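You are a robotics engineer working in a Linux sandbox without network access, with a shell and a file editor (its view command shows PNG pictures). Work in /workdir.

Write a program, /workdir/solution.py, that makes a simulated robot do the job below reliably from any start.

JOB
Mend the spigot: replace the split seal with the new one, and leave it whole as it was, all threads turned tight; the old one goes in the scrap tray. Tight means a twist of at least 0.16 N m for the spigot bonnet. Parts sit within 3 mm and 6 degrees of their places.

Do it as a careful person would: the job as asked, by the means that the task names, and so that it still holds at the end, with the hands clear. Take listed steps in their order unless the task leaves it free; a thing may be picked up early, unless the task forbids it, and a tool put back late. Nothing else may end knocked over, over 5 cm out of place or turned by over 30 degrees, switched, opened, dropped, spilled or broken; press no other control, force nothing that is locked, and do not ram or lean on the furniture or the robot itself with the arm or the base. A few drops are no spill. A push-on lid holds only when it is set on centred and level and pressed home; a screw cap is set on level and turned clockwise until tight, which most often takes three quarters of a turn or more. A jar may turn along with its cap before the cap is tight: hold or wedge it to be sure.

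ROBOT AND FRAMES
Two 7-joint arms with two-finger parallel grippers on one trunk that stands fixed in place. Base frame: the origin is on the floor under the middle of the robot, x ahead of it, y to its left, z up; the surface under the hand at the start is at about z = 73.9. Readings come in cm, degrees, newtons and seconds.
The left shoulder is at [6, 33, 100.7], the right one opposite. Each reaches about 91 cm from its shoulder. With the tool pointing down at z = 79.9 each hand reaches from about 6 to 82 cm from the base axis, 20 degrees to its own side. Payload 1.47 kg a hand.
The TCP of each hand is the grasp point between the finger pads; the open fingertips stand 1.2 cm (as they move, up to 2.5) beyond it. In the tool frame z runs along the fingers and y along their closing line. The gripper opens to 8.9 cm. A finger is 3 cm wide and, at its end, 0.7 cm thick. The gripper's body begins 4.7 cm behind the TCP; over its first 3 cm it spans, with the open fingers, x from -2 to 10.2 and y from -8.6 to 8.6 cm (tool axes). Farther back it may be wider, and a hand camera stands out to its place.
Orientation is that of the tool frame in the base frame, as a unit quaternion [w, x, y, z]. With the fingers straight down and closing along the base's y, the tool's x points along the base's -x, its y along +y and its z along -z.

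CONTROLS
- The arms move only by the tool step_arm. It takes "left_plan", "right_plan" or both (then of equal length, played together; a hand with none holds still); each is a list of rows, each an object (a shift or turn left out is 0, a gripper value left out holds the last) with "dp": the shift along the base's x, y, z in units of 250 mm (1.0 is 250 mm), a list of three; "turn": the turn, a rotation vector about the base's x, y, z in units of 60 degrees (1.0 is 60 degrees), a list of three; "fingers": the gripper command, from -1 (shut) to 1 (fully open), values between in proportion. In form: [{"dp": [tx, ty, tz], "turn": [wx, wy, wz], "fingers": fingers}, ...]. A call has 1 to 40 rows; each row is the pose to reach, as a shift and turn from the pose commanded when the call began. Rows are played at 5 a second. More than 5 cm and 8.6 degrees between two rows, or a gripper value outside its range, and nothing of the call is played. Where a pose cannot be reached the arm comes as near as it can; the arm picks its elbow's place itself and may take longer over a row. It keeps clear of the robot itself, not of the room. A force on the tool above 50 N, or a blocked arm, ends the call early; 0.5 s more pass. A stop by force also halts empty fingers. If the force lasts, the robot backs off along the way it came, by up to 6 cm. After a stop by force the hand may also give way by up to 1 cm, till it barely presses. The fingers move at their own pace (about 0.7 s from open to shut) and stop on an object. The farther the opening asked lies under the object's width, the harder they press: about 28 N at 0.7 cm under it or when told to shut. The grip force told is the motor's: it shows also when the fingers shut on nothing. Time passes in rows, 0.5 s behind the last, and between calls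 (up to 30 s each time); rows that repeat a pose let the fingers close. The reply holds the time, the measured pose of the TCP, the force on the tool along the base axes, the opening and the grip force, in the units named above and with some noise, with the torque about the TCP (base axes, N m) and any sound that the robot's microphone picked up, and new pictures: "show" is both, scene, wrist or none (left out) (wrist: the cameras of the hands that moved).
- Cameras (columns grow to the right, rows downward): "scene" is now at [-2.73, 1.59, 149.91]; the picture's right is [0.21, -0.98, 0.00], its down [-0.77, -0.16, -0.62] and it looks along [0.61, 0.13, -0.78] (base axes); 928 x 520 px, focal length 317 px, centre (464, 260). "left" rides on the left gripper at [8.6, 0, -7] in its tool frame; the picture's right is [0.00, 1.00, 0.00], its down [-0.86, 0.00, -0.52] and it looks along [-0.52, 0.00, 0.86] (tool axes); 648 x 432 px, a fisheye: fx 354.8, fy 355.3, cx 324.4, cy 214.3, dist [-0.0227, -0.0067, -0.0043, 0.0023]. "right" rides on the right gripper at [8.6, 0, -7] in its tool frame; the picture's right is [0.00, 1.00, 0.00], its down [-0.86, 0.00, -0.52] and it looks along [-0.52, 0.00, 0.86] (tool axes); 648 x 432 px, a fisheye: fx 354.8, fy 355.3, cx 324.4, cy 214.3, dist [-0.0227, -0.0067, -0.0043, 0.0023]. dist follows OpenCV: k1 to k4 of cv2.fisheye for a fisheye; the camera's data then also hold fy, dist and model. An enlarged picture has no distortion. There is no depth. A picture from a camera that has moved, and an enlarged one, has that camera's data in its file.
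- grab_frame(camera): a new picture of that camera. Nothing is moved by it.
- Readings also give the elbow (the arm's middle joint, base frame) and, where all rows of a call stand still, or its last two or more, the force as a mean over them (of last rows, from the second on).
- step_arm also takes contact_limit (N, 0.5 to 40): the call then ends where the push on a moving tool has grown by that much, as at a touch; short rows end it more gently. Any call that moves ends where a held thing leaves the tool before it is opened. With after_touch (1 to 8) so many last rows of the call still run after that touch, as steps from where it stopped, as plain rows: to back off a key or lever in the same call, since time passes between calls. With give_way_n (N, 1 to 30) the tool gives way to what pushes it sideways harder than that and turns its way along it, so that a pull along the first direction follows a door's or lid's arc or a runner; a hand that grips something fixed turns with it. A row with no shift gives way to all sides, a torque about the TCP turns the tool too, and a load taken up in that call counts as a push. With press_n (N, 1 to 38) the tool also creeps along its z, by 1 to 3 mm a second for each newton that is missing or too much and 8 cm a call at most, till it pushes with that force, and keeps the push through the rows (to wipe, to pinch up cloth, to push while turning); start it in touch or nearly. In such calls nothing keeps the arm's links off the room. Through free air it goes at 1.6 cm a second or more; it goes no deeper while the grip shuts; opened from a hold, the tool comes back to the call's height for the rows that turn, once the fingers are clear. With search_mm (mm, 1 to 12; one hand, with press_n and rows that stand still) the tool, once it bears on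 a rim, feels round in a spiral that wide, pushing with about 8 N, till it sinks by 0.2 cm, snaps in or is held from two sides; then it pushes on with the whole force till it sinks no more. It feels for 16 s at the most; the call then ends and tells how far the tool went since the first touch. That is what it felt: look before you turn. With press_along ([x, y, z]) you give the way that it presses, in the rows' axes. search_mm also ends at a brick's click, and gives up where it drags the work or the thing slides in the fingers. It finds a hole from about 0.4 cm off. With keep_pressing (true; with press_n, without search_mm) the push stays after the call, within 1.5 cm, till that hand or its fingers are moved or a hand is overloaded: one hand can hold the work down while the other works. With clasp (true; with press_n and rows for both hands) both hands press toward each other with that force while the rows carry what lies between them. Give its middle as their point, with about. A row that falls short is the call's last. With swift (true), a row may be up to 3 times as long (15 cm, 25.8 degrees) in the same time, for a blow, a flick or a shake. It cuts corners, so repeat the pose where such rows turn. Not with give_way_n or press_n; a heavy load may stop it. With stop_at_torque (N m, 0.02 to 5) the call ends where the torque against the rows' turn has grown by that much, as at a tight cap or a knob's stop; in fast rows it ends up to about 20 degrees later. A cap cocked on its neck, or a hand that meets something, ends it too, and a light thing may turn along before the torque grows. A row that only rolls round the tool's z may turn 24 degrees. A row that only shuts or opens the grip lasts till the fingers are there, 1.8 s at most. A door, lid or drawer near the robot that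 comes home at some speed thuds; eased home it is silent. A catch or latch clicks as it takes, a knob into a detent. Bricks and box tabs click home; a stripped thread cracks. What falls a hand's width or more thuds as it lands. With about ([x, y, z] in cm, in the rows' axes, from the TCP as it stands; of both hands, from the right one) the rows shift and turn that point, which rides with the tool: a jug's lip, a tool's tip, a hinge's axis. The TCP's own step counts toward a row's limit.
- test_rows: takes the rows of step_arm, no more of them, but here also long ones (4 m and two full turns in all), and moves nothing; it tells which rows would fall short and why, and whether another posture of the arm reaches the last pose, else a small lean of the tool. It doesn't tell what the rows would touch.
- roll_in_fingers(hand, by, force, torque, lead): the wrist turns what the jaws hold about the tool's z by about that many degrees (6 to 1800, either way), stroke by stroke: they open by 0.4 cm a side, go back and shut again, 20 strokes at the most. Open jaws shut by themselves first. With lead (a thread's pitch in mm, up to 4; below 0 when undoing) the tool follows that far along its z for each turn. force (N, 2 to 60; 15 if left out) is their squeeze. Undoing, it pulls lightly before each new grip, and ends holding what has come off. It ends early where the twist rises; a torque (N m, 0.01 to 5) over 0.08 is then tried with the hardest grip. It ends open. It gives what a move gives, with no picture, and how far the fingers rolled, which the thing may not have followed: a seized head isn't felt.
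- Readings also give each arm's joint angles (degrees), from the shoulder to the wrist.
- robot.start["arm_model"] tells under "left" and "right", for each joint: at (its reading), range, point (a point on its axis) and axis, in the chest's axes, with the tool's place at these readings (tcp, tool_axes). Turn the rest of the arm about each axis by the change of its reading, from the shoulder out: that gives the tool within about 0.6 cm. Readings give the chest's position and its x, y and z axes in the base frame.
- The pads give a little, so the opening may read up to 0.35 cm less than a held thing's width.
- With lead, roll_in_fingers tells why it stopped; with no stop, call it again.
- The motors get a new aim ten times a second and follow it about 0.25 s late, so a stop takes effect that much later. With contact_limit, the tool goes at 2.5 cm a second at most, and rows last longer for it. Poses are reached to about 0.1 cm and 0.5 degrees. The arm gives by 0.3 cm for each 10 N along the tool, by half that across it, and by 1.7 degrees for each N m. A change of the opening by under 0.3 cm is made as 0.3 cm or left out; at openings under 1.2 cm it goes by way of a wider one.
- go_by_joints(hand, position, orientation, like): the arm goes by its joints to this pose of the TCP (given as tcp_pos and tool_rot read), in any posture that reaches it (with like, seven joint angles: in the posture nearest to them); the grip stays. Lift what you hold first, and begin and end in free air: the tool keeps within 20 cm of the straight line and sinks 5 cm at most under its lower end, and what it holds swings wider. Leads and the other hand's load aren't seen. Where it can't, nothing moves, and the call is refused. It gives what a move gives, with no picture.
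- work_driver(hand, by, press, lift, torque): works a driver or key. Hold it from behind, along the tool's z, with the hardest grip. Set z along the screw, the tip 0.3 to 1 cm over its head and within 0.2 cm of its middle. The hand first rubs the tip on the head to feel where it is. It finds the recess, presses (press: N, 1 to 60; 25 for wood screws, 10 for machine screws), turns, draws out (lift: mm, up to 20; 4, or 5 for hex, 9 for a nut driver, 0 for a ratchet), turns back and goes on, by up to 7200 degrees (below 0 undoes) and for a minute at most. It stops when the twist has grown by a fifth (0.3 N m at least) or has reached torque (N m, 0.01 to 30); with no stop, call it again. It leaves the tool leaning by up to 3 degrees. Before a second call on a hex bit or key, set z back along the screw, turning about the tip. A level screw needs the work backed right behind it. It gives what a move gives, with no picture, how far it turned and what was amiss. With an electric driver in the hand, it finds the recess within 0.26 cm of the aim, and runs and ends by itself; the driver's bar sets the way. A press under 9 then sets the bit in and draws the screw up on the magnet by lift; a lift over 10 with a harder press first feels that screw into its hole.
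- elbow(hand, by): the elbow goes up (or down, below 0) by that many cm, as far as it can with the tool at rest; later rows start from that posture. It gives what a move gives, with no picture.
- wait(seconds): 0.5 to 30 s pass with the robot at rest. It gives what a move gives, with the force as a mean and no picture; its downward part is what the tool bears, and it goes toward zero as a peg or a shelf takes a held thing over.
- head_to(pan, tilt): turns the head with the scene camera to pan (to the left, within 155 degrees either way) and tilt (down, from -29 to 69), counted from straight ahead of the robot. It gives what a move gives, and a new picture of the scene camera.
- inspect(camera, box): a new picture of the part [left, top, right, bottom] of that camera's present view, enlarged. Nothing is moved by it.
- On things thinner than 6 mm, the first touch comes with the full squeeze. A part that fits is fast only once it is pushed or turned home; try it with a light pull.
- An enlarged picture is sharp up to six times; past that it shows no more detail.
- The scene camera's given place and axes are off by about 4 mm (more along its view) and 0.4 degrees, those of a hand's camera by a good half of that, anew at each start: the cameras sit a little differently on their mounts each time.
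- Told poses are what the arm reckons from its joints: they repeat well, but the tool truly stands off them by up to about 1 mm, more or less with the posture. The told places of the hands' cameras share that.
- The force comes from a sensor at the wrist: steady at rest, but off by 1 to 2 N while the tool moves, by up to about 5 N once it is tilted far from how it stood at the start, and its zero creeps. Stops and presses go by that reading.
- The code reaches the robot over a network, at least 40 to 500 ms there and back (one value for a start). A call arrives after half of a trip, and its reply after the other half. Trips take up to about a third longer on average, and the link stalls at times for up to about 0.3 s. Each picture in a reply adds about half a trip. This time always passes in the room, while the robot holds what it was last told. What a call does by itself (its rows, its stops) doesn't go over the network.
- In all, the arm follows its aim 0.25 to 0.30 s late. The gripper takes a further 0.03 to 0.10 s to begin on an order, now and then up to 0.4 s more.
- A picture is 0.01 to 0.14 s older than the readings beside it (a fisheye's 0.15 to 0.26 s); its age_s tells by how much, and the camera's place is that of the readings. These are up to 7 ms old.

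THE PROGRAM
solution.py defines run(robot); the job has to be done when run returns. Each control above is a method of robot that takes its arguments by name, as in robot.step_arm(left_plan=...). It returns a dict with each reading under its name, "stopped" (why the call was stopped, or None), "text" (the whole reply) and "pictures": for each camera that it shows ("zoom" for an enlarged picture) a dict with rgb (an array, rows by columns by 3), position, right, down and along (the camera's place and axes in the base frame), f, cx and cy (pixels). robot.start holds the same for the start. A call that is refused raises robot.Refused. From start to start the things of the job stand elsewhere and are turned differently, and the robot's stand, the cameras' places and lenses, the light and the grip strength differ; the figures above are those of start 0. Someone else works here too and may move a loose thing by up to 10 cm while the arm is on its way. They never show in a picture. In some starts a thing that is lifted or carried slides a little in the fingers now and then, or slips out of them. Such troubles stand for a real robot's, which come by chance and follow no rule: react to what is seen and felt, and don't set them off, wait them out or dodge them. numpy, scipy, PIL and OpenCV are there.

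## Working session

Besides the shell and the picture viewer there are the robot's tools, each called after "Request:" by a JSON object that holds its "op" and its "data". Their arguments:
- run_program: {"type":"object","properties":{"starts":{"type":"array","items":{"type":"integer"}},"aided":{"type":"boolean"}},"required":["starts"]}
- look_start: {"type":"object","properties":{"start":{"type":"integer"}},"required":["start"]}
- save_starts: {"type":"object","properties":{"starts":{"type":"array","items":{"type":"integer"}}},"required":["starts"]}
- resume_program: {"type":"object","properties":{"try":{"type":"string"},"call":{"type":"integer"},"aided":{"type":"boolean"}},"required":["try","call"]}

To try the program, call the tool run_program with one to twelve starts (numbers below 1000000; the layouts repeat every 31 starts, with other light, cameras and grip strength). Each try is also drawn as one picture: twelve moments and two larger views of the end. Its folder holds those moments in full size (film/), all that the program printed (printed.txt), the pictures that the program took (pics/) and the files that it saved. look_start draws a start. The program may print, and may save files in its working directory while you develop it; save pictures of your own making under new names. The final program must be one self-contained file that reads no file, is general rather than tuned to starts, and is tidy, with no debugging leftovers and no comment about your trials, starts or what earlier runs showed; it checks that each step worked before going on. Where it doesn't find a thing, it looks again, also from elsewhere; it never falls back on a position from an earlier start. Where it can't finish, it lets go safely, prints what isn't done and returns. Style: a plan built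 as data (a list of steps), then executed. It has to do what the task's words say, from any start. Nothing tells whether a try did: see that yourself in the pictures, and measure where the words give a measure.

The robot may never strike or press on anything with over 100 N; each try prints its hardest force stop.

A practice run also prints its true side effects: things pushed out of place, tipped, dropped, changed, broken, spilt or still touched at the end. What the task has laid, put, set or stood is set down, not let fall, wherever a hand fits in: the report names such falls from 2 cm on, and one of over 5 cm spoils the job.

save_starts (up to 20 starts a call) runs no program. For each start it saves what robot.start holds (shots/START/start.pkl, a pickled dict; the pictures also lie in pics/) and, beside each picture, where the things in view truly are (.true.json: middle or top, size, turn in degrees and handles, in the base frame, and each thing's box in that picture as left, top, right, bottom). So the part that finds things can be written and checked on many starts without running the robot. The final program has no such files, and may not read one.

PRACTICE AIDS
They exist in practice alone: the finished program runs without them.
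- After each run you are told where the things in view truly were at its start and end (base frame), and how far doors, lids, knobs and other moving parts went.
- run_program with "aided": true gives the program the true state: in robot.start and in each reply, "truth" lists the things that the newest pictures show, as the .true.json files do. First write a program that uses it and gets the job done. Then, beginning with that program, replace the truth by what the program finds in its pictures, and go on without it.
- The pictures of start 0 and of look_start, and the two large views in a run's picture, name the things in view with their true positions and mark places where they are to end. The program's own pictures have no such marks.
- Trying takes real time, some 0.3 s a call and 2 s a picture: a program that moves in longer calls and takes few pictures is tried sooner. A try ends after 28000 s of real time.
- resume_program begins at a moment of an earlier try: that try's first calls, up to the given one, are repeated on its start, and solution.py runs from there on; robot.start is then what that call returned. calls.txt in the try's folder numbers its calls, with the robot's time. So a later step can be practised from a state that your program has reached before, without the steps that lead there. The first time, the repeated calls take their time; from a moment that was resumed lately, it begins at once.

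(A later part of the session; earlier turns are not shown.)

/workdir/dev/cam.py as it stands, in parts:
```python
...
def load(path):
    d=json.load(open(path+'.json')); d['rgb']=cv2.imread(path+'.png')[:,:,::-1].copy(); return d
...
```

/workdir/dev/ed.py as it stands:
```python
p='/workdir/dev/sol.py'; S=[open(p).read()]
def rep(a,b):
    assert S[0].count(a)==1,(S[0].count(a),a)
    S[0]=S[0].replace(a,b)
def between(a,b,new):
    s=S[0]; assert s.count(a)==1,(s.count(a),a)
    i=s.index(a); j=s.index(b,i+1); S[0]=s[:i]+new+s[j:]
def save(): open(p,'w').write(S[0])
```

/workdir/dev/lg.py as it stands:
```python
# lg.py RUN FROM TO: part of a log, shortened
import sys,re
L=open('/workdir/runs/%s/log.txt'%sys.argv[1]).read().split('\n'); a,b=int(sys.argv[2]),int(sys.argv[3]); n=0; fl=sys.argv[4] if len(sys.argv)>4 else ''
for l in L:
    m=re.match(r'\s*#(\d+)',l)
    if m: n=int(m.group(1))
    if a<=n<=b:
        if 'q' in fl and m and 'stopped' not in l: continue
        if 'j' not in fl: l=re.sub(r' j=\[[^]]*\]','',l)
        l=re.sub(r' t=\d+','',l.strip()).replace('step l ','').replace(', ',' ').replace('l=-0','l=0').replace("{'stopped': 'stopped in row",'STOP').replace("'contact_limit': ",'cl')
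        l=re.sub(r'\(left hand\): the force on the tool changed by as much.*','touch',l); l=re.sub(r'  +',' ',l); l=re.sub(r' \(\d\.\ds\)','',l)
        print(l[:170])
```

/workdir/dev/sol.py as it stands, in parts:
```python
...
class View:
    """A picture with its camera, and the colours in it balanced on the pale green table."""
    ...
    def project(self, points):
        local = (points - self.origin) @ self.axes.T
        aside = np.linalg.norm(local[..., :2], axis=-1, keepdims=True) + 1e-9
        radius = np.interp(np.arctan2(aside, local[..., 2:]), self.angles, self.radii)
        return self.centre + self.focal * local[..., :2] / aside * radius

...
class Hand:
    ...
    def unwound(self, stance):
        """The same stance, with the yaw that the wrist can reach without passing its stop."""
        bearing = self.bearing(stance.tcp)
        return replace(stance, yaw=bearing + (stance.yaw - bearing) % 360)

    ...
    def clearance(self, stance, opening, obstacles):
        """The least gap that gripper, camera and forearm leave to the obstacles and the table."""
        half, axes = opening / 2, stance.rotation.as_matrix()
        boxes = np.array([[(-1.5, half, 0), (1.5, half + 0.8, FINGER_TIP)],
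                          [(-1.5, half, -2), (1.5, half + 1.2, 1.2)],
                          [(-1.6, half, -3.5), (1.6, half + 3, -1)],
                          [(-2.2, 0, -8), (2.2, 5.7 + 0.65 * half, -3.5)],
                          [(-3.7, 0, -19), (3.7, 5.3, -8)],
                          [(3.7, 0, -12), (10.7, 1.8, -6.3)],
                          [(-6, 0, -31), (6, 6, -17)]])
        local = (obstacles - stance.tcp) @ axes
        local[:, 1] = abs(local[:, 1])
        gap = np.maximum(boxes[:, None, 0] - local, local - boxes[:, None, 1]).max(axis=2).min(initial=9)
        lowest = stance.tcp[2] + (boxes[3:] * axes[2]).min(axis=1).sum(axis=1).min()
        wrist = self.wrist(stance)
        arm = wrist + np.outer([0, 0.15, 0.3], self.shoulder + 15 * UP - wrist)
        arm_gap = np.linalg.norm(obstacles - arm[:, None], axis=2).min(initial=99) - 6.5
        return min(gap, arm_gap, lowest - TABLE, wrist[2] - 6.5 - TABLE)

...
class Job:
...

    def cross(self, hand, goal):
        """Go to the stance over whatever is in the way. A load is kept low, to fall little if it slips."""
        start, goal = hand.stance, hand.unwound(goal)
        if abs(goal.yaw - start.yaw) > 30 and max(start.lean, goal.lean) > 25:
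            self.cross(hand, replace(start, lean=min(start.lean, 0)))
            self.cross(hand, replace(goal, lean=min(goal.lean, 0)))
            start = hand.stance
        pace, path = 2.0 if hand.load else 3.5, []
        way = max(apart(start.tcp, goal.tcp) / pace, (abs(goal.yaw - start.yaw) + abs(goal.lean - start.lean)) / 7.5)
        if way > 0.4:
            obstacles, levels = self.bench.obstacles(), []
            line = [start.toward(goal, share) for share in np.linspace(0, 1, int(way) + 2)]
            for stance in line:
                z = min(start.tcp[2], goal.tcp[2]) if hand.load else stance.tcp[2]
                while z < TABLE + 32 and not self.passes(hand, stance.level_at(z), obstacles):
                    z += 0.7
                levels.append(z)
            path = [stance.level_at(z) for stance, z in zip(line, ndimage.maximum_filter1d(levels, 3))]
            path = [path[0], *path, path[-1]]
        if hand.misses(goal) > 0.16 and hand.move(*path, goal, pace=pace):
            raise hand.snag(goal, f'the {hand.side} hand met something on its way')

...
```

View /tmp/a.png

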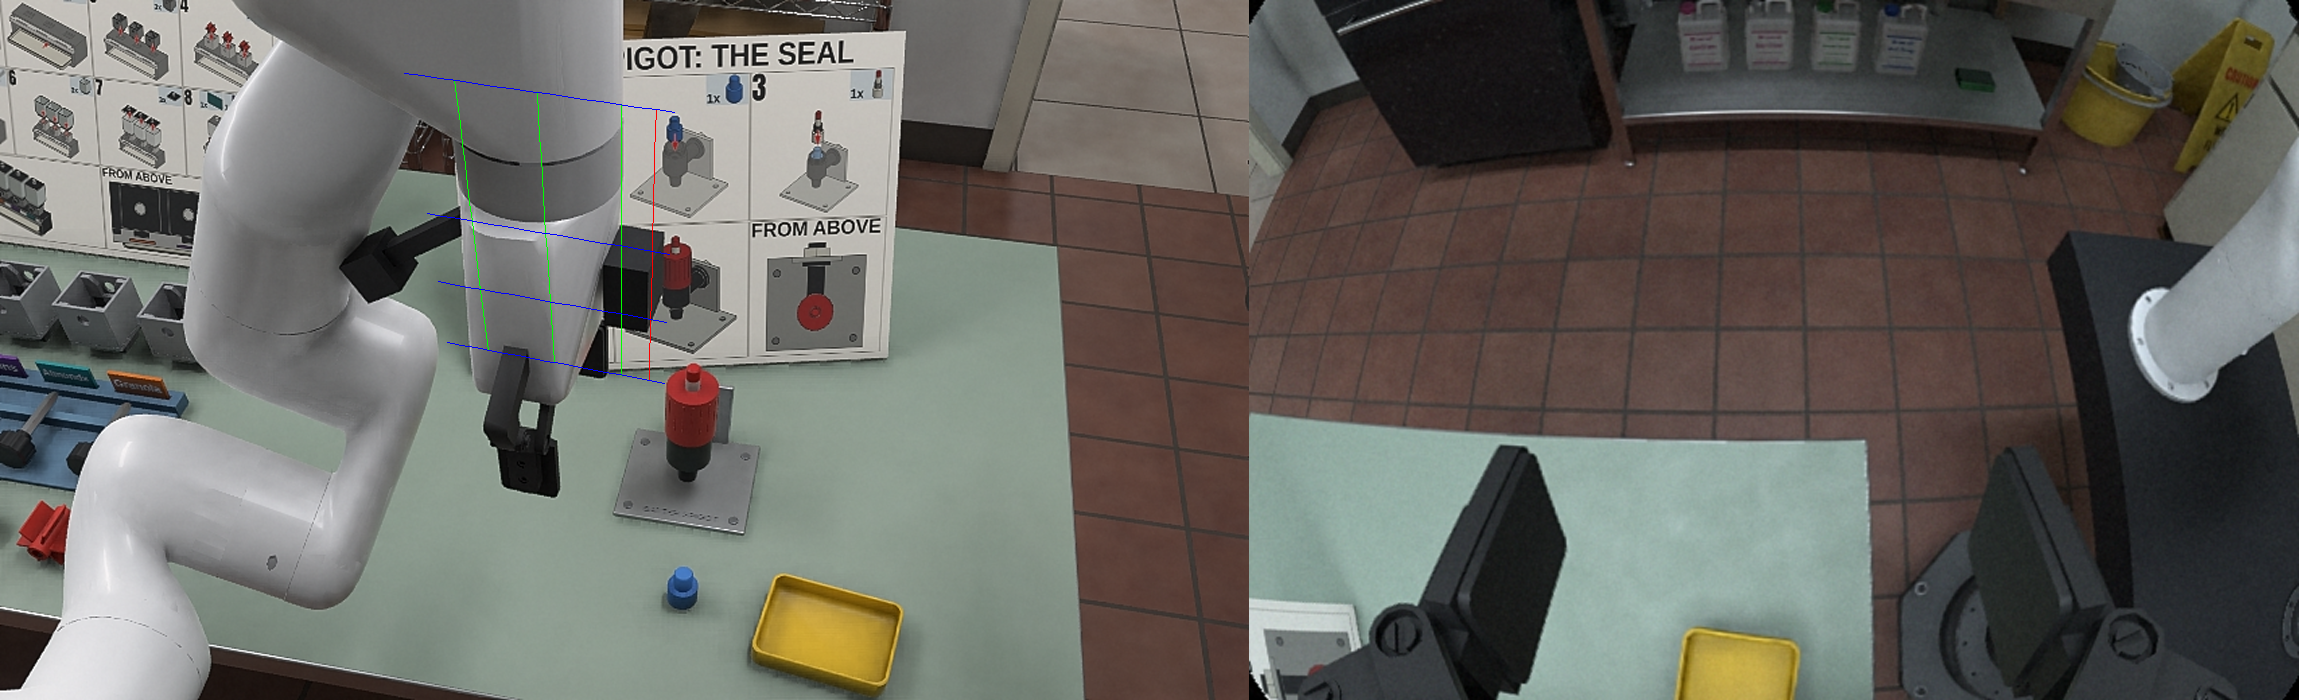

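```bash
cd /workdir; cat > /tmp/side.py <<'E'
import sys,pickle,itertools
sys.path.insert(0,'dev')
from sol import *
from scipy.optimize import least_squares
pic,tcp,R,op=pickle.load(open('runs/031_start0/side.pkl','rb'))[0]
v=View(pic); im=np.ascontiguousarray(pic['rgb'][...,::-1]); s=2800/im.shape[0]
im=cv2.resize(im,None,fx=s,fy=s,interpolation=cv2.INTER_CUBIC)
im=(255*(im/255.)**0.55).astype(np.uint8)
lo,hi=np.array([-5.6,-1.8,-12.3]),np.array([-3.0,1.8,-8.2])
cs=list(itertools.product(*zip(lo,hi)))
for a,b in itertools.combinations(cs,2):
    if (np.array(a)!=b).sum()==1:
        p=v.project(tcp+np.array([a,b])@R.T)*s
        cv2.polylines(im,[p.round().astype(np.int32)],False,(0,255,0),1)
cv2.imwrite('/tmp/a.png',im[750:1600,2100:2900])
E
python /tmp/side.py
```

```text
(no output)
```

View /tmp/a.png

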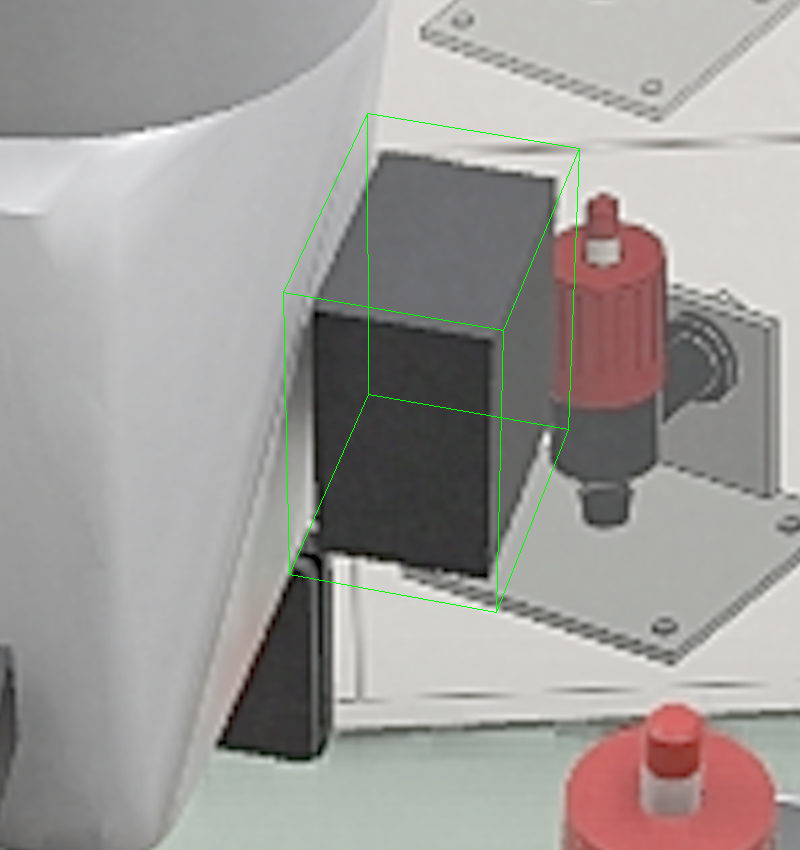

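```bash
cd /workdir/dev; cat > /tmp/e1.py <<'E'
from ed import *
rep("""                          [(3.7, 0, -12), (10.7, 1.8, -6.3)],
""","""                          [(-5.5, 0, -12.3), (-3, 1.8, -8.3)],
                          [(3.7, 0, -12), (10.7, 1.8, -6.3)],
""")
rep('''    def cross(self, hand, goal):
        """Go to the stance over whatever is in the way. A load is kept low, to fall little if it slips."""
        start, goal = hand.stance, hand.unwound(goal)
        if abs(goal.yaw - start.yaw) > 30 and max(start.lean, goal.lean) > 25:
            self.cross(hand, replace(start, lean=min(start.lean, 0)))
            self.cross(hand, replace(goal, lean=min(goal.lean, 0)))
            start = hand.stance
        pace, path''','''    def cross(self, hand, goal):
        """Go to the stance; for a wide turn the fingers are pointed down first."""
        start, goal = hand.stance, hand.unwound(goal)
        if abs(goal.yaw - start.yaw) > 30 and max(start.lean, goal.lean) > 25:
            self.pass_over(hand, replace(start, lean=min(start.lean, 0)))
            self.pass_over(hand, replace(goal, lean=min(goal.lean, 0)))
        self.pass_over(hand, goal)

    def pass_over(self, hand, goal):
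        """Go to the stance over whatever is in the way. A load is kept low, to fall little if it slips."""
        start, goal = hand.stance, hand.unwound(goal)
        pace, path''')
save()
E
PYTHONPATH=. python /tmp/e1.py; diff sol_v8.py sol.py; cd ..; bash dev/mk.sh dev/mis2.py; wc -l solution.py; cat dev/mk.sh; cat dev/mis2.py
```

```text
649a650
>                           [(-5.5, 0, -12.3), (-3, 1.8, -8.3)],
915c916
<         """Go to the stance over whatever is in the way. A load is kept low, to fall little if it slips."""
---
>         """Go to the stance; for a wide turn the fingers are pointed down first."""
918,920c919,925
<             self.cross(hand, replace(start, lean=min(start.lean, 0)))
<             self.cross(hand, replace(goal, lean=min(goal.lean, 0)))
<             start = hand.stance
---
>             self.pass_over(hand, replace(start, lean=min(start.lean, 0)))
>             self.pass_over(hand, replace(goal, lean=min(goal.lean, 0)))
>         self.pass_over(hand, goal)
> 
>     def pass_over(self, hand, goal):
>         """Go to the stance over whatever is in the way. A load is kept low, to fall little if it slips."""
>         start, goal = hand.stance, hand.unwound(goal)
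built
1603 solution.py
#!/bin/bash
# builds solution.py from sol.py + harness (+ optional mischief file)
cd /workdir
{ cat dev/sol.py; cat <<'X'

HEAD = ['survey','measure','unscrew','set_aside','draw_out','scrap','fit_seal','fit_stem','screw_on','prove_tight','stand_clear','locate','pick','shove_out','close_on','set_down','fetch','pull_off','lower_on','push_home','gauge','after_slip','withdraw_','grip_fitted','back_off_thread']
TAIL = [(Job,'choose_grip'),(Job,'choose_spot'),(Job,'choose_tray_stance'),(Hand,'fit_load'),(Bench,'recognise'),(Bench,'on_spigot')]
X
cat dev/harness.py; [ -n "$1" ] && cat "$1"; } > solution.py
python -c "import ast;ast.parse(open('solution.py').read())" && echo built


# ======================= dev mischief: let go somewhere along the natural way =======================
def mischief(g):
    seed = int(abs(g.start['left_tcp_pos'][0]) * 100 + abs(g.start['right_tcp_pos'][1]) * 1e4) + SALT
    rng = np.random.default_rng(seed)
    plan = {}
    for p in PARTS_:
        back = p in (BONNET, STEM) and rng.random() < 0.5
        plan[p.name] = [back, rng.uniform(*WAY)]
    play = Hand.play
    def pl(self, rows, **options):
        load, bench = self.load, g.job.bench
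        if load and load.part.name in plan and 'dp' in rows[0] and not options and self.force[2] > -4:
            back, left = plan[load.part.name]
            if load.part in (OLD_SEAL, NEW_SEAL) or back == (NEW_SEAL in bench.fitted):
                ways = np.cumsum(np.linalg.norm(np.diff([[0, 0, 0]] + [r['dp'] for r in rows], axis=0), axis=1)) * 25
                if ways[-1] < left: plan[load.part.name][1] -= ways[-1]
                else:
                    k = int(np.argmax(ways >= left)); del plan[load.part.name]
                    f = float(np.clip(2 * (self.opening + 1.5) / FULL_OPENING - 1, -1, 1))
                    k0 = max(k - 1, 0)
                    rows = rows[:k0] + [dict(r, fingers=f) for r in rows[k0:k + 2]]; rows += rows[-1:]
                    log('MISCHIEF drop', load.part.name, 'back' if back else 'out', 'at', self.stance.tcp + 25 * np.array(rows[k]['dp']), 'rel', self.stance.tcp + 25 * np.array(rows[k]['dp']) - bench.spigot)
                    self.load = None; play(self, rows); self.load = load
                    raise Slipped('dropped on purpose')
        return play(self, rows, **options)
    Hand.play = pl
SALT, WAY, PARTS_ = 0, (2, 30), (BONNET, STEM, OLD_SEAL, NEW_SEAL)
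```

Request:
{"op": "run_program", "data": {"starts": [313,302,317,318,319,320,321,322], "aided": true}}

```text
start 313: the program ran to its end; ended at 881 s after 393 calls; force stops 0; side effects: none; picture: runs/032_start313/film.png
truly, at the start (base frame, cm): new seal middle [48.3, 25.1, 75.9], turned -135.0 degrees; spigot stem middle [60.0, 20.0, 85.9], turned -90.0 degrees; spigot bonnet middle [60.0, 20.0, 84.4], turned -90.0 degrees; scrap top [59.3, 5.6, 74.4], turned -81.0 degrees; scrap tray middle [59.3, 5.6, 75.1], turned -81.0 degrees
truly, at the end (base frame, cm): spigot stem middle [60.0, 20.0, 85.9], turned -35.0 degrees; spigot bonnet middle [84.3, 65.2, 76.2], turned 52.0 degrees; split seal middle [59.7, 8.4, 76.3], turned -151.0 degrees; scrap top [59.3, 5.6, 74.4], turned -81.0 degrees; portion wheel middle [42.2, 73.0, 76.1], turned -90.0 degrees; dispenser knob middle [53.9, 73.9, 76.2], turned -90.0 degrees; granola name card middle [60.5, 73.9, 76.1], turned -90.0 degrees; wheel chute middle [68.5, 72.5, 77.3], turned -90.0 degrees
Setback: dropped on purpose.
Setback: dropped on purpose.
Setback: it found no way there; nothing moved.
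Setback: the new seal was not where the fingers went.
Setback: dropped on purpose.
Setback: dropped on purpose.
Not done: screw the bonnet on (the bonnet is nowhere to be seen); check that the bonnet is tight.
calls 392 time 880 cpu 30

start 302: the program ran to its end; ended at 734 s after 316 calls; force stops 0; side effects: none; picture: runs/032_start302/film.png
truly, at the start (base frame, cm): new seal middle [49.4, -12.7, 75.9], turned 52.0 degrees; spigot stem middle [55.0, 5.0, 85.9], turned -90.0 degrees; spigot bonnet middle [55.0, 5.0, 84.4], turned -90.0 degrees; scrap top [58.3, -11.7, 74.4], turned -88.0 degrees; scrap tray middle [58.3, -11.7, 75.1], turned -88.0 degrees
truly, at the end (base frame, cm): spigot stem middle [55.0, 5.0, 85.9], turned -14.0 degrees; spigot bonnet middle [55.0, 5.0, 84.4], turned -7.0 degrees; split seal middle [58.7, -11.9, 76.3], turned -180.0 degrees; scrap top [58.3, -11.7, 74.4], turned -88.0 degrees; dispenser knob middle [48.9, 58.9, 76.2], turned -90.0 degrees; granola name card middle [55.5, 58.9, 76.1], turned -90.0 degrees; portion wheel middle [37.2, 58.0, 76.1], turned -90.0 degrees; wheel chute middle [63.5, 57.5, 77.3], turned -90.0 degrees; dispenser knob middle [48.9, 66.5, 76.2], turned -90.0 degrees; almonds name card middle [55.5, 66.5, 76.1], turned -90.0 degrees; drying rest middle [50.0, 66.5, 74.9], turned -90.0 degrees; portion wheel middle [37.2, 66.5, 76.1], turned -90.0 degrees; wheel chute middle [63.5, 66.5, 77.3], turned -90.0 degrees; dispenser knob middle [48.9, 74.1, 76.2], turned -90.0 degrees
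Setback: dropped on purpose.
Setback: the bonnet slipped out of the fingers.
Setback: dropped on purpose.
Setback: dropped on purpose.
The spigot is mended.
calls 316 time 734 cpu 33

start 317: the program ran to its end; ended at 617 s after 264 calls; force stops 0; side effects: none; picture: runs/032_start317/film.png
truly, at the start (base frame, cm): new seal middle [72.8, -5.9, 75.9], turned 153.0 degrees; spigot stem middle [60.0, 5.0, 85.9], turned -90.0 degrees; spigot bonnet middle [60.0, 5.0, 84.4], turned -90.0 degrees; scrap top [55.9, -20.3, 74.4], turned -123.0 degrees
truly, at the end (base frame, cm): spigot stem middle [60.0, 5.0, 85.9], turned -94.0 degrees; spigot bonnet middle [60.0, 5.0, 84.4], turned -30.0 degrees; split seal middle [55.5, -20.9, 75.7], turned -126.0 degrees; scrap top [55.9, -20.3, 74.4], turned -123.0 degrees; dispenser knob middle [53.9, 58.9, 76.2], turned -90.0 degrees; portion wheel middle [42.2, 58.0, 76.1], turned -90.0 degrees; granola name card middle [60.5, 58.9, 76.1], turned -90.0 degrees; dispenser knob middle [53.9, 66.5, 76.2], turned -90.0 degrees; wheel chute middle [68.5, 57.5, 77.3], turned -90.0 degrees; portion wheel middle [42.2, 66.5, 76.1], turned -90.0 degrees; almonds name card middle [60.5, 66.5, 76.1], turned -90.0 degrees; drying rest middle [55.0, 66.5, 74.9], turned -90.0 degrees; scrap tray middle [55.9, -20.3, 75.1], turned -123.0 degrees; wheel chute middle [68.5, 66.5, 77.3], turned -90.0 degrees; dispenser knob middle [53.9, 74.1, 76.2], turned -90.0 degrees
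Setback: dropped on purpose.
Setback: dropped on purpose.
Setback: dropped on purpose.
Setback: dropped on purpose.
The spigot is mended.
calls 264 time 617 cpu 33

start 318: the program ran to its end; ended at 839 s after 379 calls; force stops 0; side effects: bt bonnet on the floor; picture: runs/032_start318/film.png
truly, at the start (base frame, cm): new seal middle [62.7, -3.6, 75.9], turned -76.0 degrees; spigot stem middle [60.0, 20.0, 85.9], turned -90.0 degrees; spigot bonnet middle [60.0, 20.0, 84.4], turned -90.0 degrees; scrap top [46.4, -4.3, 74.4], turned -172.0 degrees; scrap tray middle [46.4, -4.3, 75.1], turned -172.0 degrees
truly, at the end (base frame, cm): spigot stem middle [60.1, 19.9, 85.9], turned -82.0 degrees; spigot bonnet middle [43.3, -55.0, 2.5], turned 111.0 degrees; split seal middle [46.4, -3.5, 75.7], turned 0.0 degrees; scrap top [46.5, -4.4, 74.4], turned -172.0 degrees; portion wheel middle [42.2, 73.0, 76.1], turned -90.0 degrees; dispenser knob middle [53.9, 73.9, 76.2], turned -90.0 degrees; granola name card middle [60.5, 73.9, 76.1], turned -90.0 degrees; wheel chute middle [68.5, 72.5, 77.3], turned -90.0 degrees
Setback: dropped on purpose.
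Setback: dropped on purpose.
Setback: the new seal was not where the fingers went.
Setback: dropped on purpose.
Setback: dropped on purpose.
Not done: screw the bonnet on (the bonnet is nowhere to be seen); check that the bonnet is tight.
calls 379 time 838 cpu 40

start 319: the program ran to its end; ended at 956 s after 407 calls; force stops 0; side effects: bt cup old was dropped, not set down; picture: runs/032_start319/film.png
truly, at the start (base frame, cm): new seal middle [51.2, -2.4, 75.9], turned -23.0 degrees; spigot stem middle [65.0, 5.0, 85.9], turned -90.0 degrees; spigot bonnet middle [65.0, 5.0, 84.4], turned -90.0 degrees; scrap top [66.0, -11.4, 74.4], turned 35.0 degrees; scrap tray middle [66.0, -11.4, 75.1], turned 35.0 degrees
truly, at the end (base frame, cm): spigot stem middle [65.0, 5.0, 85.9], turned -127.0 degrees; spigot bonnet middle [65.0, 5.0, 84.4], turned -21.0 degrees; split seal middle [68.6, -12.6, 75.7], turned -64.0 degrees; scrap top [66.0, -11.4, 74.4], turned 35.0 degrees; portion wheel middle [47.2, 58.0, 76.1], turned -90.0 degrees; dispenser knob middle [58.9, 58.9, 76.2], turned -90.0 degrees; portion wheel middle [47.2, 66.5, 76.1], turned -90.0 degrees; granola name card middle [65.5, 58.9, 76.1], turned -90.0 degrees; dispenser knob middle [58.9, 66.5, 76.2], turned -90.0 degrees; drying rest middle [60.0, 66.5, 74.9], turned -90.0 degrees; wheel chute middle [73.5, 57.5, 77.3], turned -90.0 degrees; almonds name card middle [65.5, 66.5, 76.1], turned -90.0 degrees; dispenser knob middle [58.9, 74.1, 76.2], turned -90.0 degrees; wheel chute middle [73.5, 66.5, 77.3], turned -90.0 degrees
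Setback: dropped on purpose.
Setback: dropped on purpose.
Setback: the new seal was not where the fingers went.
Setback: dropped on purpose.
Setback: the new seal slipped out of the fingers.
Setback: dropped on purpose.
Setback: the stem does not stand in its place.
Setback: the stem was not where the fingers went.
Setback: the stem slipped out of the fingers.
Setback: the stem slipped out of the fingers.
The spigot is mended.
calls 407 time 956 cpu 69

start 320: the program ran to its end; ended at 747 s after 301 calls; force stops 0; side effects: none; picture: runs/032_start320/film.png
truly, at the start (base frame, cm): new seal middle [59.4, -21.1, 75.9], turned 38.0 degrees; spigot stem middle [65.0, 10.0, 85.9], turned -90.0 degrees; spigot bonnet middle [65.0, 10.0, 84.4], turned -90.0 degrees; scrap top [53.6, -0.9, 74.4], turned 147.0 degrees
truly, at the end (base frame, cm): spigot stem middle [65.0, 10.0, 85.9], turned -96.0 degrees; spigot bonnet middle [65.0, 10.0, 84.4], turned -54.0 degrees; split seal middle [53.9, -0.6, 76.3], turned -119.0 degrees; scrap top [53.7, -0.9, 74.4], turned 147.0 degrees; portion wheel middle [47.2, 63.0, 76.1], turned -90.0 degrees; dispenser knob middle [58.9, 63.9, 76.2], turned -90.0 degrees; granola name card middle [65.5, 63.9, 76.1], turned -90.0 degrees; portion wheel middle [47.2, 71.5, 76.1], turned -90.0 degrees; dispenser knob middle [58.9, 71.5, 76.2], turned -90.0 degrees; wheel chute middle [73.5, 62.5, 77.3], turned -90.0 degrees; drying rest middle [60.0, 71.5, 74.9], turned -90.0 degrees; almonds name card middle [65.5, 71.5, 76.1], turned -90.0 degrees
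Setback: dropped on purpose.
Setback: dropped on purpose.
Setback: the stem does not stand in its place.
Setback: dropped on purpose.
The spigot is mended.
calls 301 time 747 cpu 41

start 321: the program ran to its end; ended at 783 s after 305 calls; force stops 0; side effects: none; picture: runs/032_start321/film.png
truly, at the start (base frame, cm): new seal middle [46.8, -1.4, 75.9], turned -47.0 degrees; spigot stem middle [60.0, 5.0, 85.9], turned -90.0 degrees; spigot bonnet middle [60.0, 5.0, 84.4], turned -90.0 degrees; scrap top [46.1, -14.6, 74.4], turned 54.0 degrees; scrap tray middle [46.1, -14.6, 75.1], turned 54.0 degrees
truly, at the end (base frame, cm): spigot stem middle [60.0, 5.0, 85.9], turned -90.0 degrees; spigot bonnet middle [60.0, 5.0, 84.4], turned -136.0 degrees; split seal middle [45.8, -14.5, 75.7], turned 57.0 degrees; scrap top [46.1, -14.6, 74.4], turned 54.0 degrees; dispenser knob middle [53.9, 58.9, 76.2], turned -90.0 degrees; portion wheel middle [42.2, 58.0, 76.1], turned -90.0 degrees; granola name card middle [60.5, 58.9, 76.1], turned -90.0 degrees; dispenser knob middle [53.9, 66.5, 76.2], turned -90.0 degrees; portion wheel middle [42.2, 66.5, 76.1], turned -90.0 degrees; wheel chute middle [68.5, 57.5, 77.3], turned -90.0 degrees; almonds name card middle [60.5, 66.5, 76.1], turned -90.0 degrees; drying rest middle [55.0, 66.5, 74.9], turned -90.0 degrees; wheel chute middle [68.5, 66.5, 77.3], turned -90.0 degrees; scrap tray middle [46.1, -14.6, 75.1], turned 54.0 degrees
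Setback: dropped on purpose.
Setback: dropped on purpose.
Setback: dropped on purpose.
Setback: dropped on purpose.
The spigot is mended.
calls 305 time 783 cpu 40

start 322: the program ran to its end; ended at 680 s after 299 calls; force stops 0; side effects: none; picture: runs/032_start322/film.png
truly, at the start (base frame, cm): new seal middle [66.4, -0.8, 75.9], turned -124.0 degrees; spigot stem middle [65.0, 15.0, 85.9], turned -90.0 degrees; spigot bonnet middle [65.0, 15.0, 84.4], turned -90.0 degrees; scrap top [52.9, -7.2, 74.4], turned 167.0 degrees; scrap tray middle [52.9, -7.2, 75.1], turned 167.0 degrees
truly, at the end (base frame, cm): spigot stem middle [65.0, 15.0, 85.9], turned -104.0 degrees; spigot bonnet middle [65.0, 15.0, 84.4], turned -11.0 degrees; split seal middle [53.1, -5.9, 75.7], turned 176.0 degrees; scrap top [53.0, -7.2, 74.4], turned 167.0 degrees; portion wheel middle [47.2, 68.0, 76.1], turned -90.0 degrees; dispenser knob middle [58.9, 68.9, 76.2], turned -90.0 degrees; granola name card middle [65.5, 68.9, 76.1], turned -90.0 degrees; portion wheel middle [47.2, 76.5, 76.1], turned -90.0 degrees; dispenser knob middle [58.9, 76.5, 76.2], turned -90.0 degrees; wheel chute middle [73.5, 67.5, 77.3], turned -90.0 degrees
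Setback: dropped on purpose.
Setback: dropped on purpose.
Setback: dropped on purpose.
Setback: dropped on purpose.
The spigot is mended.
calls 299 time 680 cpu 33
```

```bash
cd /workdir; for s in 313 318 319; do echo == $s; grep -n -E "MISCHIEF|!! .*(Setback|Slipped|Missing|Refused)" runs/032_start$s/log.txt | cut -c1-170 | head -24; done; python dev/sm.py 032 | cut -c1-200
```

```text
== 313
114:    MISCHIEF drop split seal out at [59.44  5.69 84.09] rel [ -0.51 -14.31  10.09]
116:  !! set_down Slipped dropped on purpose
154:    MISCHIEF drop new seal out at [59.96 19.99 90.3 ] rel [ 0.   -0.02 16.3 ]
156:  !! lower_on Slipped dropped on purpose
203:      !! set_down Refused it found no way there; nothing moved
240:        !! close_on Setback the new seal was not where the fingers went
328:    MISCHIEF drop stem back at [60.47 21.76 91.32] rel [ 0.51  1.76 17.32]
330:  !! lower_on Slipped dropped on purpose
435:    MISCHIEF drop bonnet back at [59.22 21.69 94.25] rel [-0.74  1.69 20.25]
437:  !! lower_on Slipped dropped on purpose
584:        !! locate Missing the bonnet is nowhere to be seen
== 318
77:    MISCHIEF drop stem out at [60.47 21.84 90.88] rel [ 0.47  1.78 16.88]
79:  !! set_down Slipped dropped on purpose
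165:    MISCHIEF drop split seal out at [55.34 11.95 84.03] rel [-4.67 -8.11 10.03]
167:  !! set_down Slipped dropped on purpose
241:        !! close_on Setback the new seal was not where the fingers went
305:    MISCHIEF drop new seal out at [54.08  7.92 80.54] rel [ -5.92 -12.14   6.54]
307:  !! lower_on Slipped dropped on purpose
441:    MISCHIEF drop bonnet back at [60.   20.06 94.28] rel [ 0.   -0.   20.28]
443:  !! lower_on Slipped dropped on purpose
581:        !! locate Missing the bonnet is nowhere to be seen
== 319
39:    MISCHIEF drop bonnet out at [64.31  6.89 94.55] rel [-0.7   1.91 20.55]
41:  !! set_down Slipped dropped on purpose
150:    MISCHIEF drop split seal out at [65.3  -2.3  84.77] rel [ 0.28 -7.29 10.77]
152:  !! set_down Slipped dropped on purpose
186:        !! close_on Setback the new seal was not where the fingers went
211:    MISCHIEF drop new seal out at [63.36  3.91 90.31] rel [-1.66 -1.08 16.31]
213:  !! lower_on Slipped dropped on purpose
273:      !! set_down Slipped the new seal slipped out of the fingers
405:    MISCHIEF drop stem back at [59.53  7.46 89.52] rel [-5.48  2.47 15.52]
407:  !! lower_on Slipped dropped on purpose
468:!! fit_stem Setback the stem does not stand in its place
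507:        !! close_on Setback the stem was not where the fingers went
581:  !! lower_on Slipped the stem slipped out of the fingers
617:      !! set_down Slipped the stem slipped out of the fingers
032_start302 316 calls pipe  [1.   0.04 0.   ] Fmax 24 Tmax 0.27 err [0.33 0.28 0.09] spig #54:.65/.65 #54:.65/.65 #73:.34/.00 #76:.73/.66 #80:.64/.28 #102:.63/.44 #109:.65/.46 #132:.64/.30 #140:.67/.
      #30 MISCHIEF drop bonnet out at [54.17  8.77 94.55] rel [-0.82  3.76 20.55]
      #31 !! set_down Slipped dropped on purpose
      #50 !! set_down Slipped the bonnet slipped out of the fingers
      #64 MISCHIEF drop stem out at [48.59  4.42 89.5 ] rel [-6.41 -0.6  15.5 ]
      #65 !! set_down Slipped dropped on purpose
      #115 MISCHIEF drop new seal out at [53.89  1.51 90.35] rel [-1.11 -3.51 16.35]
      #116 !! lower_on Slipped dropped on purpose
032_start313 392 calls pipe  [ 1.   -0.04  0.   ] Fmax 22 Tmax 0.04 err [0.38 0.15 0.09] spig #61:.63/.21 #76:.61/.45 #94:.54/.37 #130:.63/.51 #138:.63/.43 #144:.67/.48 #147:.64/.44 #182:.64/.21 #184:
      #71 MISCHIEF drop split seal out at [59.44  5.69 84.09] rel [ -0.51 -14.31  10.09]
      #72 !! set_down Slipped dropped on purpose
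      #89 MISCHIEF drop new seal out at [59.96 19.99 90.3 ] rel [ 0.   -0.02 16.3 ]
      #90 !! lower_on Slipped dropped on purpose
      #120 REFUSED go_by_joints it found no way there; nothing moved
      #120 !! set_down Refused it found no way there; nothing moved
      #142 !! close_on Setback the new seal was not where the fingers went
      #190 MISCHIEF drop stem back at [60.47 21.76 91.32] rel [ 0.51  1.76 17.32]
032_start317 264 calls pipe  [ 1.   -0.03  0.   ] Fmax 24 Tmax 0.31 err [0.12 0.17 0.15] spig #72:.44/.33 #72:.44/.33 #72:.54/.23 #74:.44/.34 #74:.44/.34 #74:.54/.24 #93:.62/.22 #108:.57/.36 #112:.60/
      #30 MISCHIEF drop bonnet out at [58.68  8.45 94.55] rel [-1.34  3.33 20.55]
      #31 !! set_down Slipped dropped on purpose
      #67 MISCHIEF drop stem out at [60.09  5.09 90.88] rel [ 0.06 -0.03 16.88]
      #68 !! set_down Slipped dropped on purpose
      #103 MISCHIEF drop split seal out at [57.59 -8.62 84.16] rel [ -2.43 -13.74  10.16]
      #104 !! set_down Slipped dropped on purpose
      #142 MISCHIEF drop new seal out at [65.02 -3.65 84.46] rel [ 5.   -8.77 10.46]
      #143 !! set_down Slipped dropped on purpose
032_start318 379 calls pipe  [1. 0. 0. ] Fmax 27 Tmax 0.03 err [0.23 0.16 0.12] spig #57:.67/.00 #59:.66/.00 #63:.64/.24 #78:.49/.00 #78:.57/.22 #93:.49/.31 #97:.47/.34 #99:.47/.34 #117:.49/.33 #120:.
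      #52 MISCHIEF drop stem out at [60.47 21.84 90.88] rel [ 0.47  1.78 16.88]
      #53 !! set_down Slipped dropped on purpose
      #88 MISCHIEF drop split seal out at [55.34 11.95 84.03] rel [-4.67 -8.11 10.03]
      #89 !! set_down Slipped dropped on purpose
      #127 !! close_on Setback the new seal was not where the fingers went
      #165 MISCHIEF drop new seal out at [54.08  7.92 80.54] rel [ -5.92 -12.14   6.54]
      #166 !! lower_on Slipped dropped on purpose
      #238 MISCHIEF drop bonnet back at [60.   20.06 94.28] rel [ 0.   -0.   20.28]
032_start319 407 calls pipe  [ 1.   -0.03  0.   ] Fmax 21 Tmax 0.27 err [0.3  0.3  0.62] spig #1:.64/.63 #75:.66/.25 #90:.53/.29 #121:.61/.32 #135:.66/.34 #149:.46/.26 #172:.57/.41 #179:.67/.47 #214:.
      #29 MISCHIEF drop bonnet out at [64.31  6.89 94.55] rel [-0.7   1.91 20.55]
      #30 !! set_down Slipped dropped on purpose
      #85 MISCHIEF drop split seal out at [65.3  -2.3  84.77] rel [ 0.28 -7.29 10.77]
      #86 !! set_down Slipped dropped on purpose
      #101 !! close_on Setback the new seal was not where the fingers went
      #112 MISCHIEF drop new seal out at [63.36  3.91 90.31] rel [-1.66 -1.08 16.31]
      #113 !! lower_on Slipped dropped on purpose
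      #145 !! set_down Slipped the new seal slipped out of the fingers
032_start320 301 calls pipe  [1. 0. 0. ] Fmax 26 Tmax 0.28 err [0.23 0.24 0.54] spig #59:.61/.24 #75:.53/.20 #77:.55/.19 #81:.63/.30 #97:.65/.44 #105:.50/.36 #108:.55/.38 #119:.58/.32 #123:.64/.35 #13
      #70 MISCHIEF drop split seal out at [63.84  8.64 90.38] rel [-1.14 -1.32 16.38]
      #71 !! set_down Slipped dropped on purpose
      #114 MISCHIEF drop new seal out at [ 50.   -11.97  83.28] rel [-14.98 -21.93   9.28]
      #115 !! set_down Slipped dropped on purpose
      #208 !! fit_stem Setback the stem does not stand in its place
      #265 MISCHIEF drop bonnet back at [59.02 20.22 81.61] rel [-5.96 10.26  7.61]
      #266 !! lower_on Slipped dropped on purpose
032_start321 305 calls pipe  [ 1.   -0.02  0.   ] Fmax 25 Tmax 0.51 err [0.11 0.26 0.1 ] spig #59:.62/.21 #74:.42/.28 #74:.42/.30 #76:.41/.27 #76:.43/.29 #80:.52/.35 #95:.56/.36 #101:.67/.49 #128:.67/
      #69 MISCHIEF drop split seal out at [56.21 -0.42 88.95] rel [-3.77 -5.36 14.95]
      #70 !! set_down Slipped dropped on purpose
      #107 MISCHIEF drop new seal out at [58.33  4.14 90.35] rel [-1.65 -0.81 16.35]
      #108 !! lower_on Slipped dropped on purpose
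      #173 MISCHIEF drop stem back at [58.27  5.68 91.34] rel [-1.71  0.73 17.34]
      #174 !! lower_on Slipped dropped on purpose
      #227 MISCHIEF drop bonnet back at [57.24 10.89 90.53] rel [-2.74  5.95 16.53]
      #228 !! lower_on Slipped dropped on purpose
032_start322 299 calls pipe  [1.   0.02 0.   ] Fmax 26 Tmax 0.29 err [0.11 0.5  0.14] spig #52:.43/.18 #67:.60/.52 #67:.46/.21 #82:.44/.27 #82:.44/.27 #88:.63/.42 #90:.59/.41 #146:.62/.45 #187:.79/.73
      #31 MISCHIEF drop bonnet out at [61.07 23.32 83.35] rel [-3.88  8.31  9.35]
      #32 !! set_down Slipped dropped on purpose
      #62 MISCHIEF drop stem out at [61.42 24.28 83.28] rel [-3.53  9.27  9.28]
      #63 !! set_down Slipped dropped on purpose
      #77 MISCHIEF drop split seal out at [61.65  9.01 88.97] rel [-3.3  -6.   14.97]
      #78 !! set_down Slipped dropped on purpose
      #122 MISCHIEF drop new seal out at [64.95 15.03 89.14] rel [ 0.    0.02 15.14]
      #123 !! lower_on Slipped dropped on purpose
```

```bash
cd /workdir; python dev/lg.py 032_start313 112 146 | cut -c1-190 | grep -v '^score' | head -75; echo; echo ======; python dev/lg.py 032_start318 120 130 | cut -c1-190 | grep -v '^score' | head -30; echo ======; python dev/lg.py 032_start319 84 104 | cut -c1-190 | grep -v '^score' | head -50
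```

```text
#112 step r p=[51.93 19.46 86.7] y=275 l=-32 F=[-0.1 0.1 -0.2] T=-0.02 o=2.43
#113 step r p=[51.79 19.39 86.64] y=275 l=-32 F=[-0.3 -0.2 -0.4] T=0.02 o=2.43
#114 step r p=[51.48 18.87 86.25] y=267 l=-32 F=[-0.1 -0.1 0.0] T=0.01 o=2.43
#115 step r p=[51.34 18.78 86.18] y=267 l=-32 F=[-0.5 0.2 -0.5] T=0.00 o=2.43
#116 step r p=[51.15 18.58 86.09] y=263 l=-32 F=[-0.3 -0.3 -0.2] T=0.04 o=2.43
#117 step r p=[51.17 18.52 86.0] y=263 l=-32 F=[-0.1 -0.1 -0.2] T=0.00 o=2.43
#118 step r p=[50.95 18.23 85.83] y=259 l=-31 F=[0.2 -0.2 -0.2] T=-0.02 o=2.43
#119 step r p=[50.76 18.05 89.95] y=259 l=-31 F=[-0.2 0.4 0.1] T=-0.02 o=2.43
#120 step r p=[48.04 -45.01 106.02] y=259 l=-31 F=[-0.3 -0.2 -0.4] T=0.02 o=2.43
REFUSED go_by_joints it found no way there; nothing moved
!! set_down Refused it found no way there; nothing moved
> fit_seal new seal
> lower_on new seal 9.05 8.45
> fetch new seal
> set_down right .
= choose_spot new seal C(11.3 right S([52.61 -9.81 76.66] y289 l62) w2.4)
#121 step r p=[48.69 -40.06 82.19] y=263 l=-18 F=[0.0 0.0 0.0] T=-0.01 o=2.43
#122 step r p=[52.65 -9.83 81.14] y=289 l=62 F=[-1.3 -0.2 -0.4] T=-0.20 o=2.43
#124 look right
= choose_spot new seal C(4.9 right S([52.61 -9.81 76.66] y289 l62) w2.4)
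#125 step r p=[52.62 -9.82 77.86] y=289 l=62 F=[-1.3 -0.1 -0.3] T=-0.19 o=2.43 {cl4}
#126 step r p=[52.57 -9.78 77.12] y=289 l=62 F=[-1.4 0.0 0.2] T=-0.22 o=2.43 {cl3} STOP 6 (right hand): the force on the tool changed by as much as was asked; the command
#127 step r p=[52.57 -9.78 77.11] y=289 l=62 F=[-1.4 -0.3 -0.2] T=-0.22 o=4.61
#128 step r p=[52.55 -9.8 84.13] y=289 l=62 F=[-1.4 -0.2 -0.4] T=-0.21 o=4.61
= set_down True
> pick new seal
> locate new seal
#130 look right
= recognise new seal P([51.76 -7.85 74. ] [0. 0. 1.]) err [-0.14 0.05 -0.02] tilt 0
= locate P([51.76 -7.85 74. ] [0. 0. 1.]) err [-0.14 0.05 -0.02] tilt 0
= choose_grip new seal C(0.0 left S([51.76 -7.85 79.1 ] y90 l0) w1.5)
#131 step r p=[52.59 -9.79 84.13] y=289 l=0 F=[-0.1 0.3 0.2] T=-0.02 o=4.61
#132 step r p=[47.98 -45.04 105.99] y=246 l=0 F=[-0.1 0.1 0.1] T=-0.01 o=4.61
#133 step r p=[47.96 -45.0 105.97] y=246 l=0 F=[0.1 0.3 0.2] T=-0.02 o=4.61
#134 p=[47.97 44.96 106.01] y=119 l=0 F=[0.0 0.5 0.1] T=-0.01 o=4.51
#135 p=[50.51 8.61 93.5] y=99 l=0 F=[-0.3 0.1 -0.1] T=-0.01 o=4.51
#136 p=[51.72 -7.85 86.0] y=90 l=0 F=[-0.1 0.3 0.4] T=-0.01 o=4.51
#138 look left
= recognise new seal P([51.83 -7.93 74. ] [0. 0. 1.]) err [-0.07 -0.03 -0.02] tilt 0
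> close_on new seal P([51.83 -7.93 74. ] [0. 0. 1.]) C(0.0 left S([51.83 -7.93 79.1 ] y90 l0) w1.5)
#139 p=[51.86 -7.94 79.1] y=90 l=0 F=[-0.3 0.0 -0.1] T=0.00 o=4.51 {cl6}
#141 look left
#142 p=[51.77 -7.8 86.0] y=90 l=0 F=[0.2 0.4 0.2] T=-0.01 o=4.51
!! close_on Setback the new seal was not where the fingers went
> fit_seal new seal
> lower_on new seal 9.05 8.45
> fetch new seal
> pick new seal
> locate new seal
#144 look left
= recognise new seal P([46.44 -5.79 74. ] [0. 0. 1.]) err [ 0.04 0.01 -0.02] tilt 0
= locate P([46.44 -5.79 74. ] [0. 0. 1.]) err [ 0.04 0.01 -0.02] tilt 0
= choose_grip new seal C(0.0 left S([46.44 -5.79 79.1 ] y90 l0) w1.5)
#145 p=[46.38 -5.79 86.01] y=90 l=0 F=[0.0 0.4 0.1] T=-0.01 o=4.51

======
#120 look left
= recognise new seal P([62.75 -3.45 74. ] [0. 0. 1.]) err [ 0.05 0.15 -0.02] tilt 0
= locate P([62.75 -3.45 74. ] [0. 0. 1.]) err [ 0.05 0.15 -0.02] tilt 0
= choose_grip new seal C(0.0 left S([62.75 -3.45 79.1 ] y90 l0) w1.5)
#121 p=[62.74 -3.45 86.02] y=90 l=0 F=[0.2 -0.2 0.1] T=-0.01 o=4.59
#123 look left
= recognise new seal P([62.74 -3.48 74. ] [0. 0. 1.]) err [ 0.04 0.12 -0.02] tilt 0
> close_on new seal P([62.74 -3.48 74. ] [0. 0. 1.]) C(0.0 left S([62.74 -3.48 79.1 ] y90 l0) w1.5)
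#124 p=[62.7 -3.49 79.1] y=90 l=0 F=[0.4 0.2 0.6] T=-0.01 o=4.59 {cl6}
#126 look left
#127 p=[62.8 -3.44 86.02] y=90 l=0 F=[0.2 0.2 0.4] T=-0.01 o=4.59
!! close_on Setback the new seal was not where the fingers went
> fit_seal new seal
> lower_on new seal 9.05 8.45
> fetch new seal
> pick new seal
> locate new seal
#129 look left
= recognise new seal P([ 64.37 -12.25 74. ] [0. 0. 1.]) err [-0.03 0.15 -0.02] tilt 0
= locate P([ 64.37 -12.25 74. ] [0. 0. 1.]) err [-0.03 0.15 -0.02] tilt 0
= choose_grip new seal C(8.0 right S([ 64.37 -12.25 79.1 ] y90 l0) w1.5)
#130 p=[52.43 30.42 101.3] y=124 l=0 F=[0.5 0.2 0.5] T=-0.01 o=4.59
======
#84 p=[65.09 5.01 87.35] y=90 l=0 F=[-1.2 1.2 -8.0] T=0.00 o=1.51
#85 p=[65.1 4.97 87.73] y=90 l=0 F=[0.4 0.3 0.1] T=0.00 o=1.51
> scrap split seal
> set_down left .
= choose_tray_stance split seal C(1.6 left S([ 65.55 -11.39 79.57] y120 l12) w1.5)
MISCHIEF drop split seal out at [65.3 -2.3 84.77] rel [ 0.28 -7.29 10.77]
#86 p=[65.31 -4.12 84.05] y=106 l=6 F=[0.0 -0.1 0.3] T=-0.01 o=3.00 {'heard': 'thud'}
!! set_down Slipped dropped on purpose
> after_slip
#87 p=[65.32 -4.12 84.09] y=107 l=6 F=[0.1 -0.2 0.1] T=-0.01 o=5.71
#88 wait l p=[65.31 -4.12 84.08] y=107 l=6 F=[0.2 -0.2 0.1] T=-0.01 o=5.71 {'seconds': 1.5}
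> scrap split seal
> locate split seal
#90 look left
= recognise split seal P([ 66.8 -13.39 75.72] [0.88 0.47 0. ]) err [-0.13 0.09 0.02] tilt 90
= locate P([ 66.8 -13.39 75.72] [0.88 0.47 0. ]) err [-0.13 0.09 0.02] tilt 90
> fit_seal new seal
> lower_on new seal 9.05 8.45
> fetch new seal
> pick new seal
> locate new seal
= choose_grip new seal C(0.0 left S([50.87 -1.79 79.1 ] y90 l0) w1.5)
#91 p=[65.31 -4.12 84.09] y=107 l=6 F=[0.2 -0.2 0.4] T=-0.01 o=4.51
#92 p=[50.88 -1.7 85.99] y=90 l=0 F=[0.4 -0.2 0.2] T=0.00 o=4.51
#94 look left
= recognise new seal P([51.21 -2.37 74. ] [0. 0. 1.]) err [ 0.01 0.03 -0.02] tilt 0
= locate P([51.21 -2.37 74. ] [0. 0. 1.]) err [ 0.01 0.03 -0.02] tilt 0
= choose_grip new seal C(0.0 left S([51.21 -2.37 79.1 ] y90 l0) w1.5)
#95 p=[51.18 -2.4 85.98] y=90 l=0 F=[0.2 0.4 0.2] T=0.00 o=4.51
#97 look left
= recognise new seal P([51.23 -2.33 74. ] [0. 0. 1.]) err [ 0.03 0.07 -0.02] tilt 0
> close_on new seal P([51.23 -2.33 74. ] [0. 0. 1.]) C(0.0 left S([51.23 -2.33 79.1 ] y90 l0) w1.5)
#98 p=[51.27 -2.37 79.08] y=90 l=0 F=[0.2 0.2 0.2] T=0.00 o=4.51 {cl6}
#100 look left
#101 p=[51.13 -2.42 86.01] y=90 l=0 F=[0.3 0.0 0.2] T=0.00 o=4.51
!! close_on Setback the new seal was not where the fingers went
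> fit_seal new seal
> lower_on new seal 9.05 8.45
> fetch new seal
> pick new seal
> locate new seal
#103 look left
= recognise new seal P([46.84 -6.8 74. ] [0. 0. 1.]) err [ 0.04 0.1 -0.02] tilt 0
= locate P([46.84 -6.8 74. ] [0. 0. 1.]) err [ 0.04 0.1 -0.02] tilt 0
= choose_grip new seal C(0.0 left S([46.84 -6.8 79.1 ] y90 l0) w1.5)
#104 p=[46.89 -6.77 85.98] y=90 l=0 F=[0.2 0.4 0.2] T=0.00 o=4.51
```

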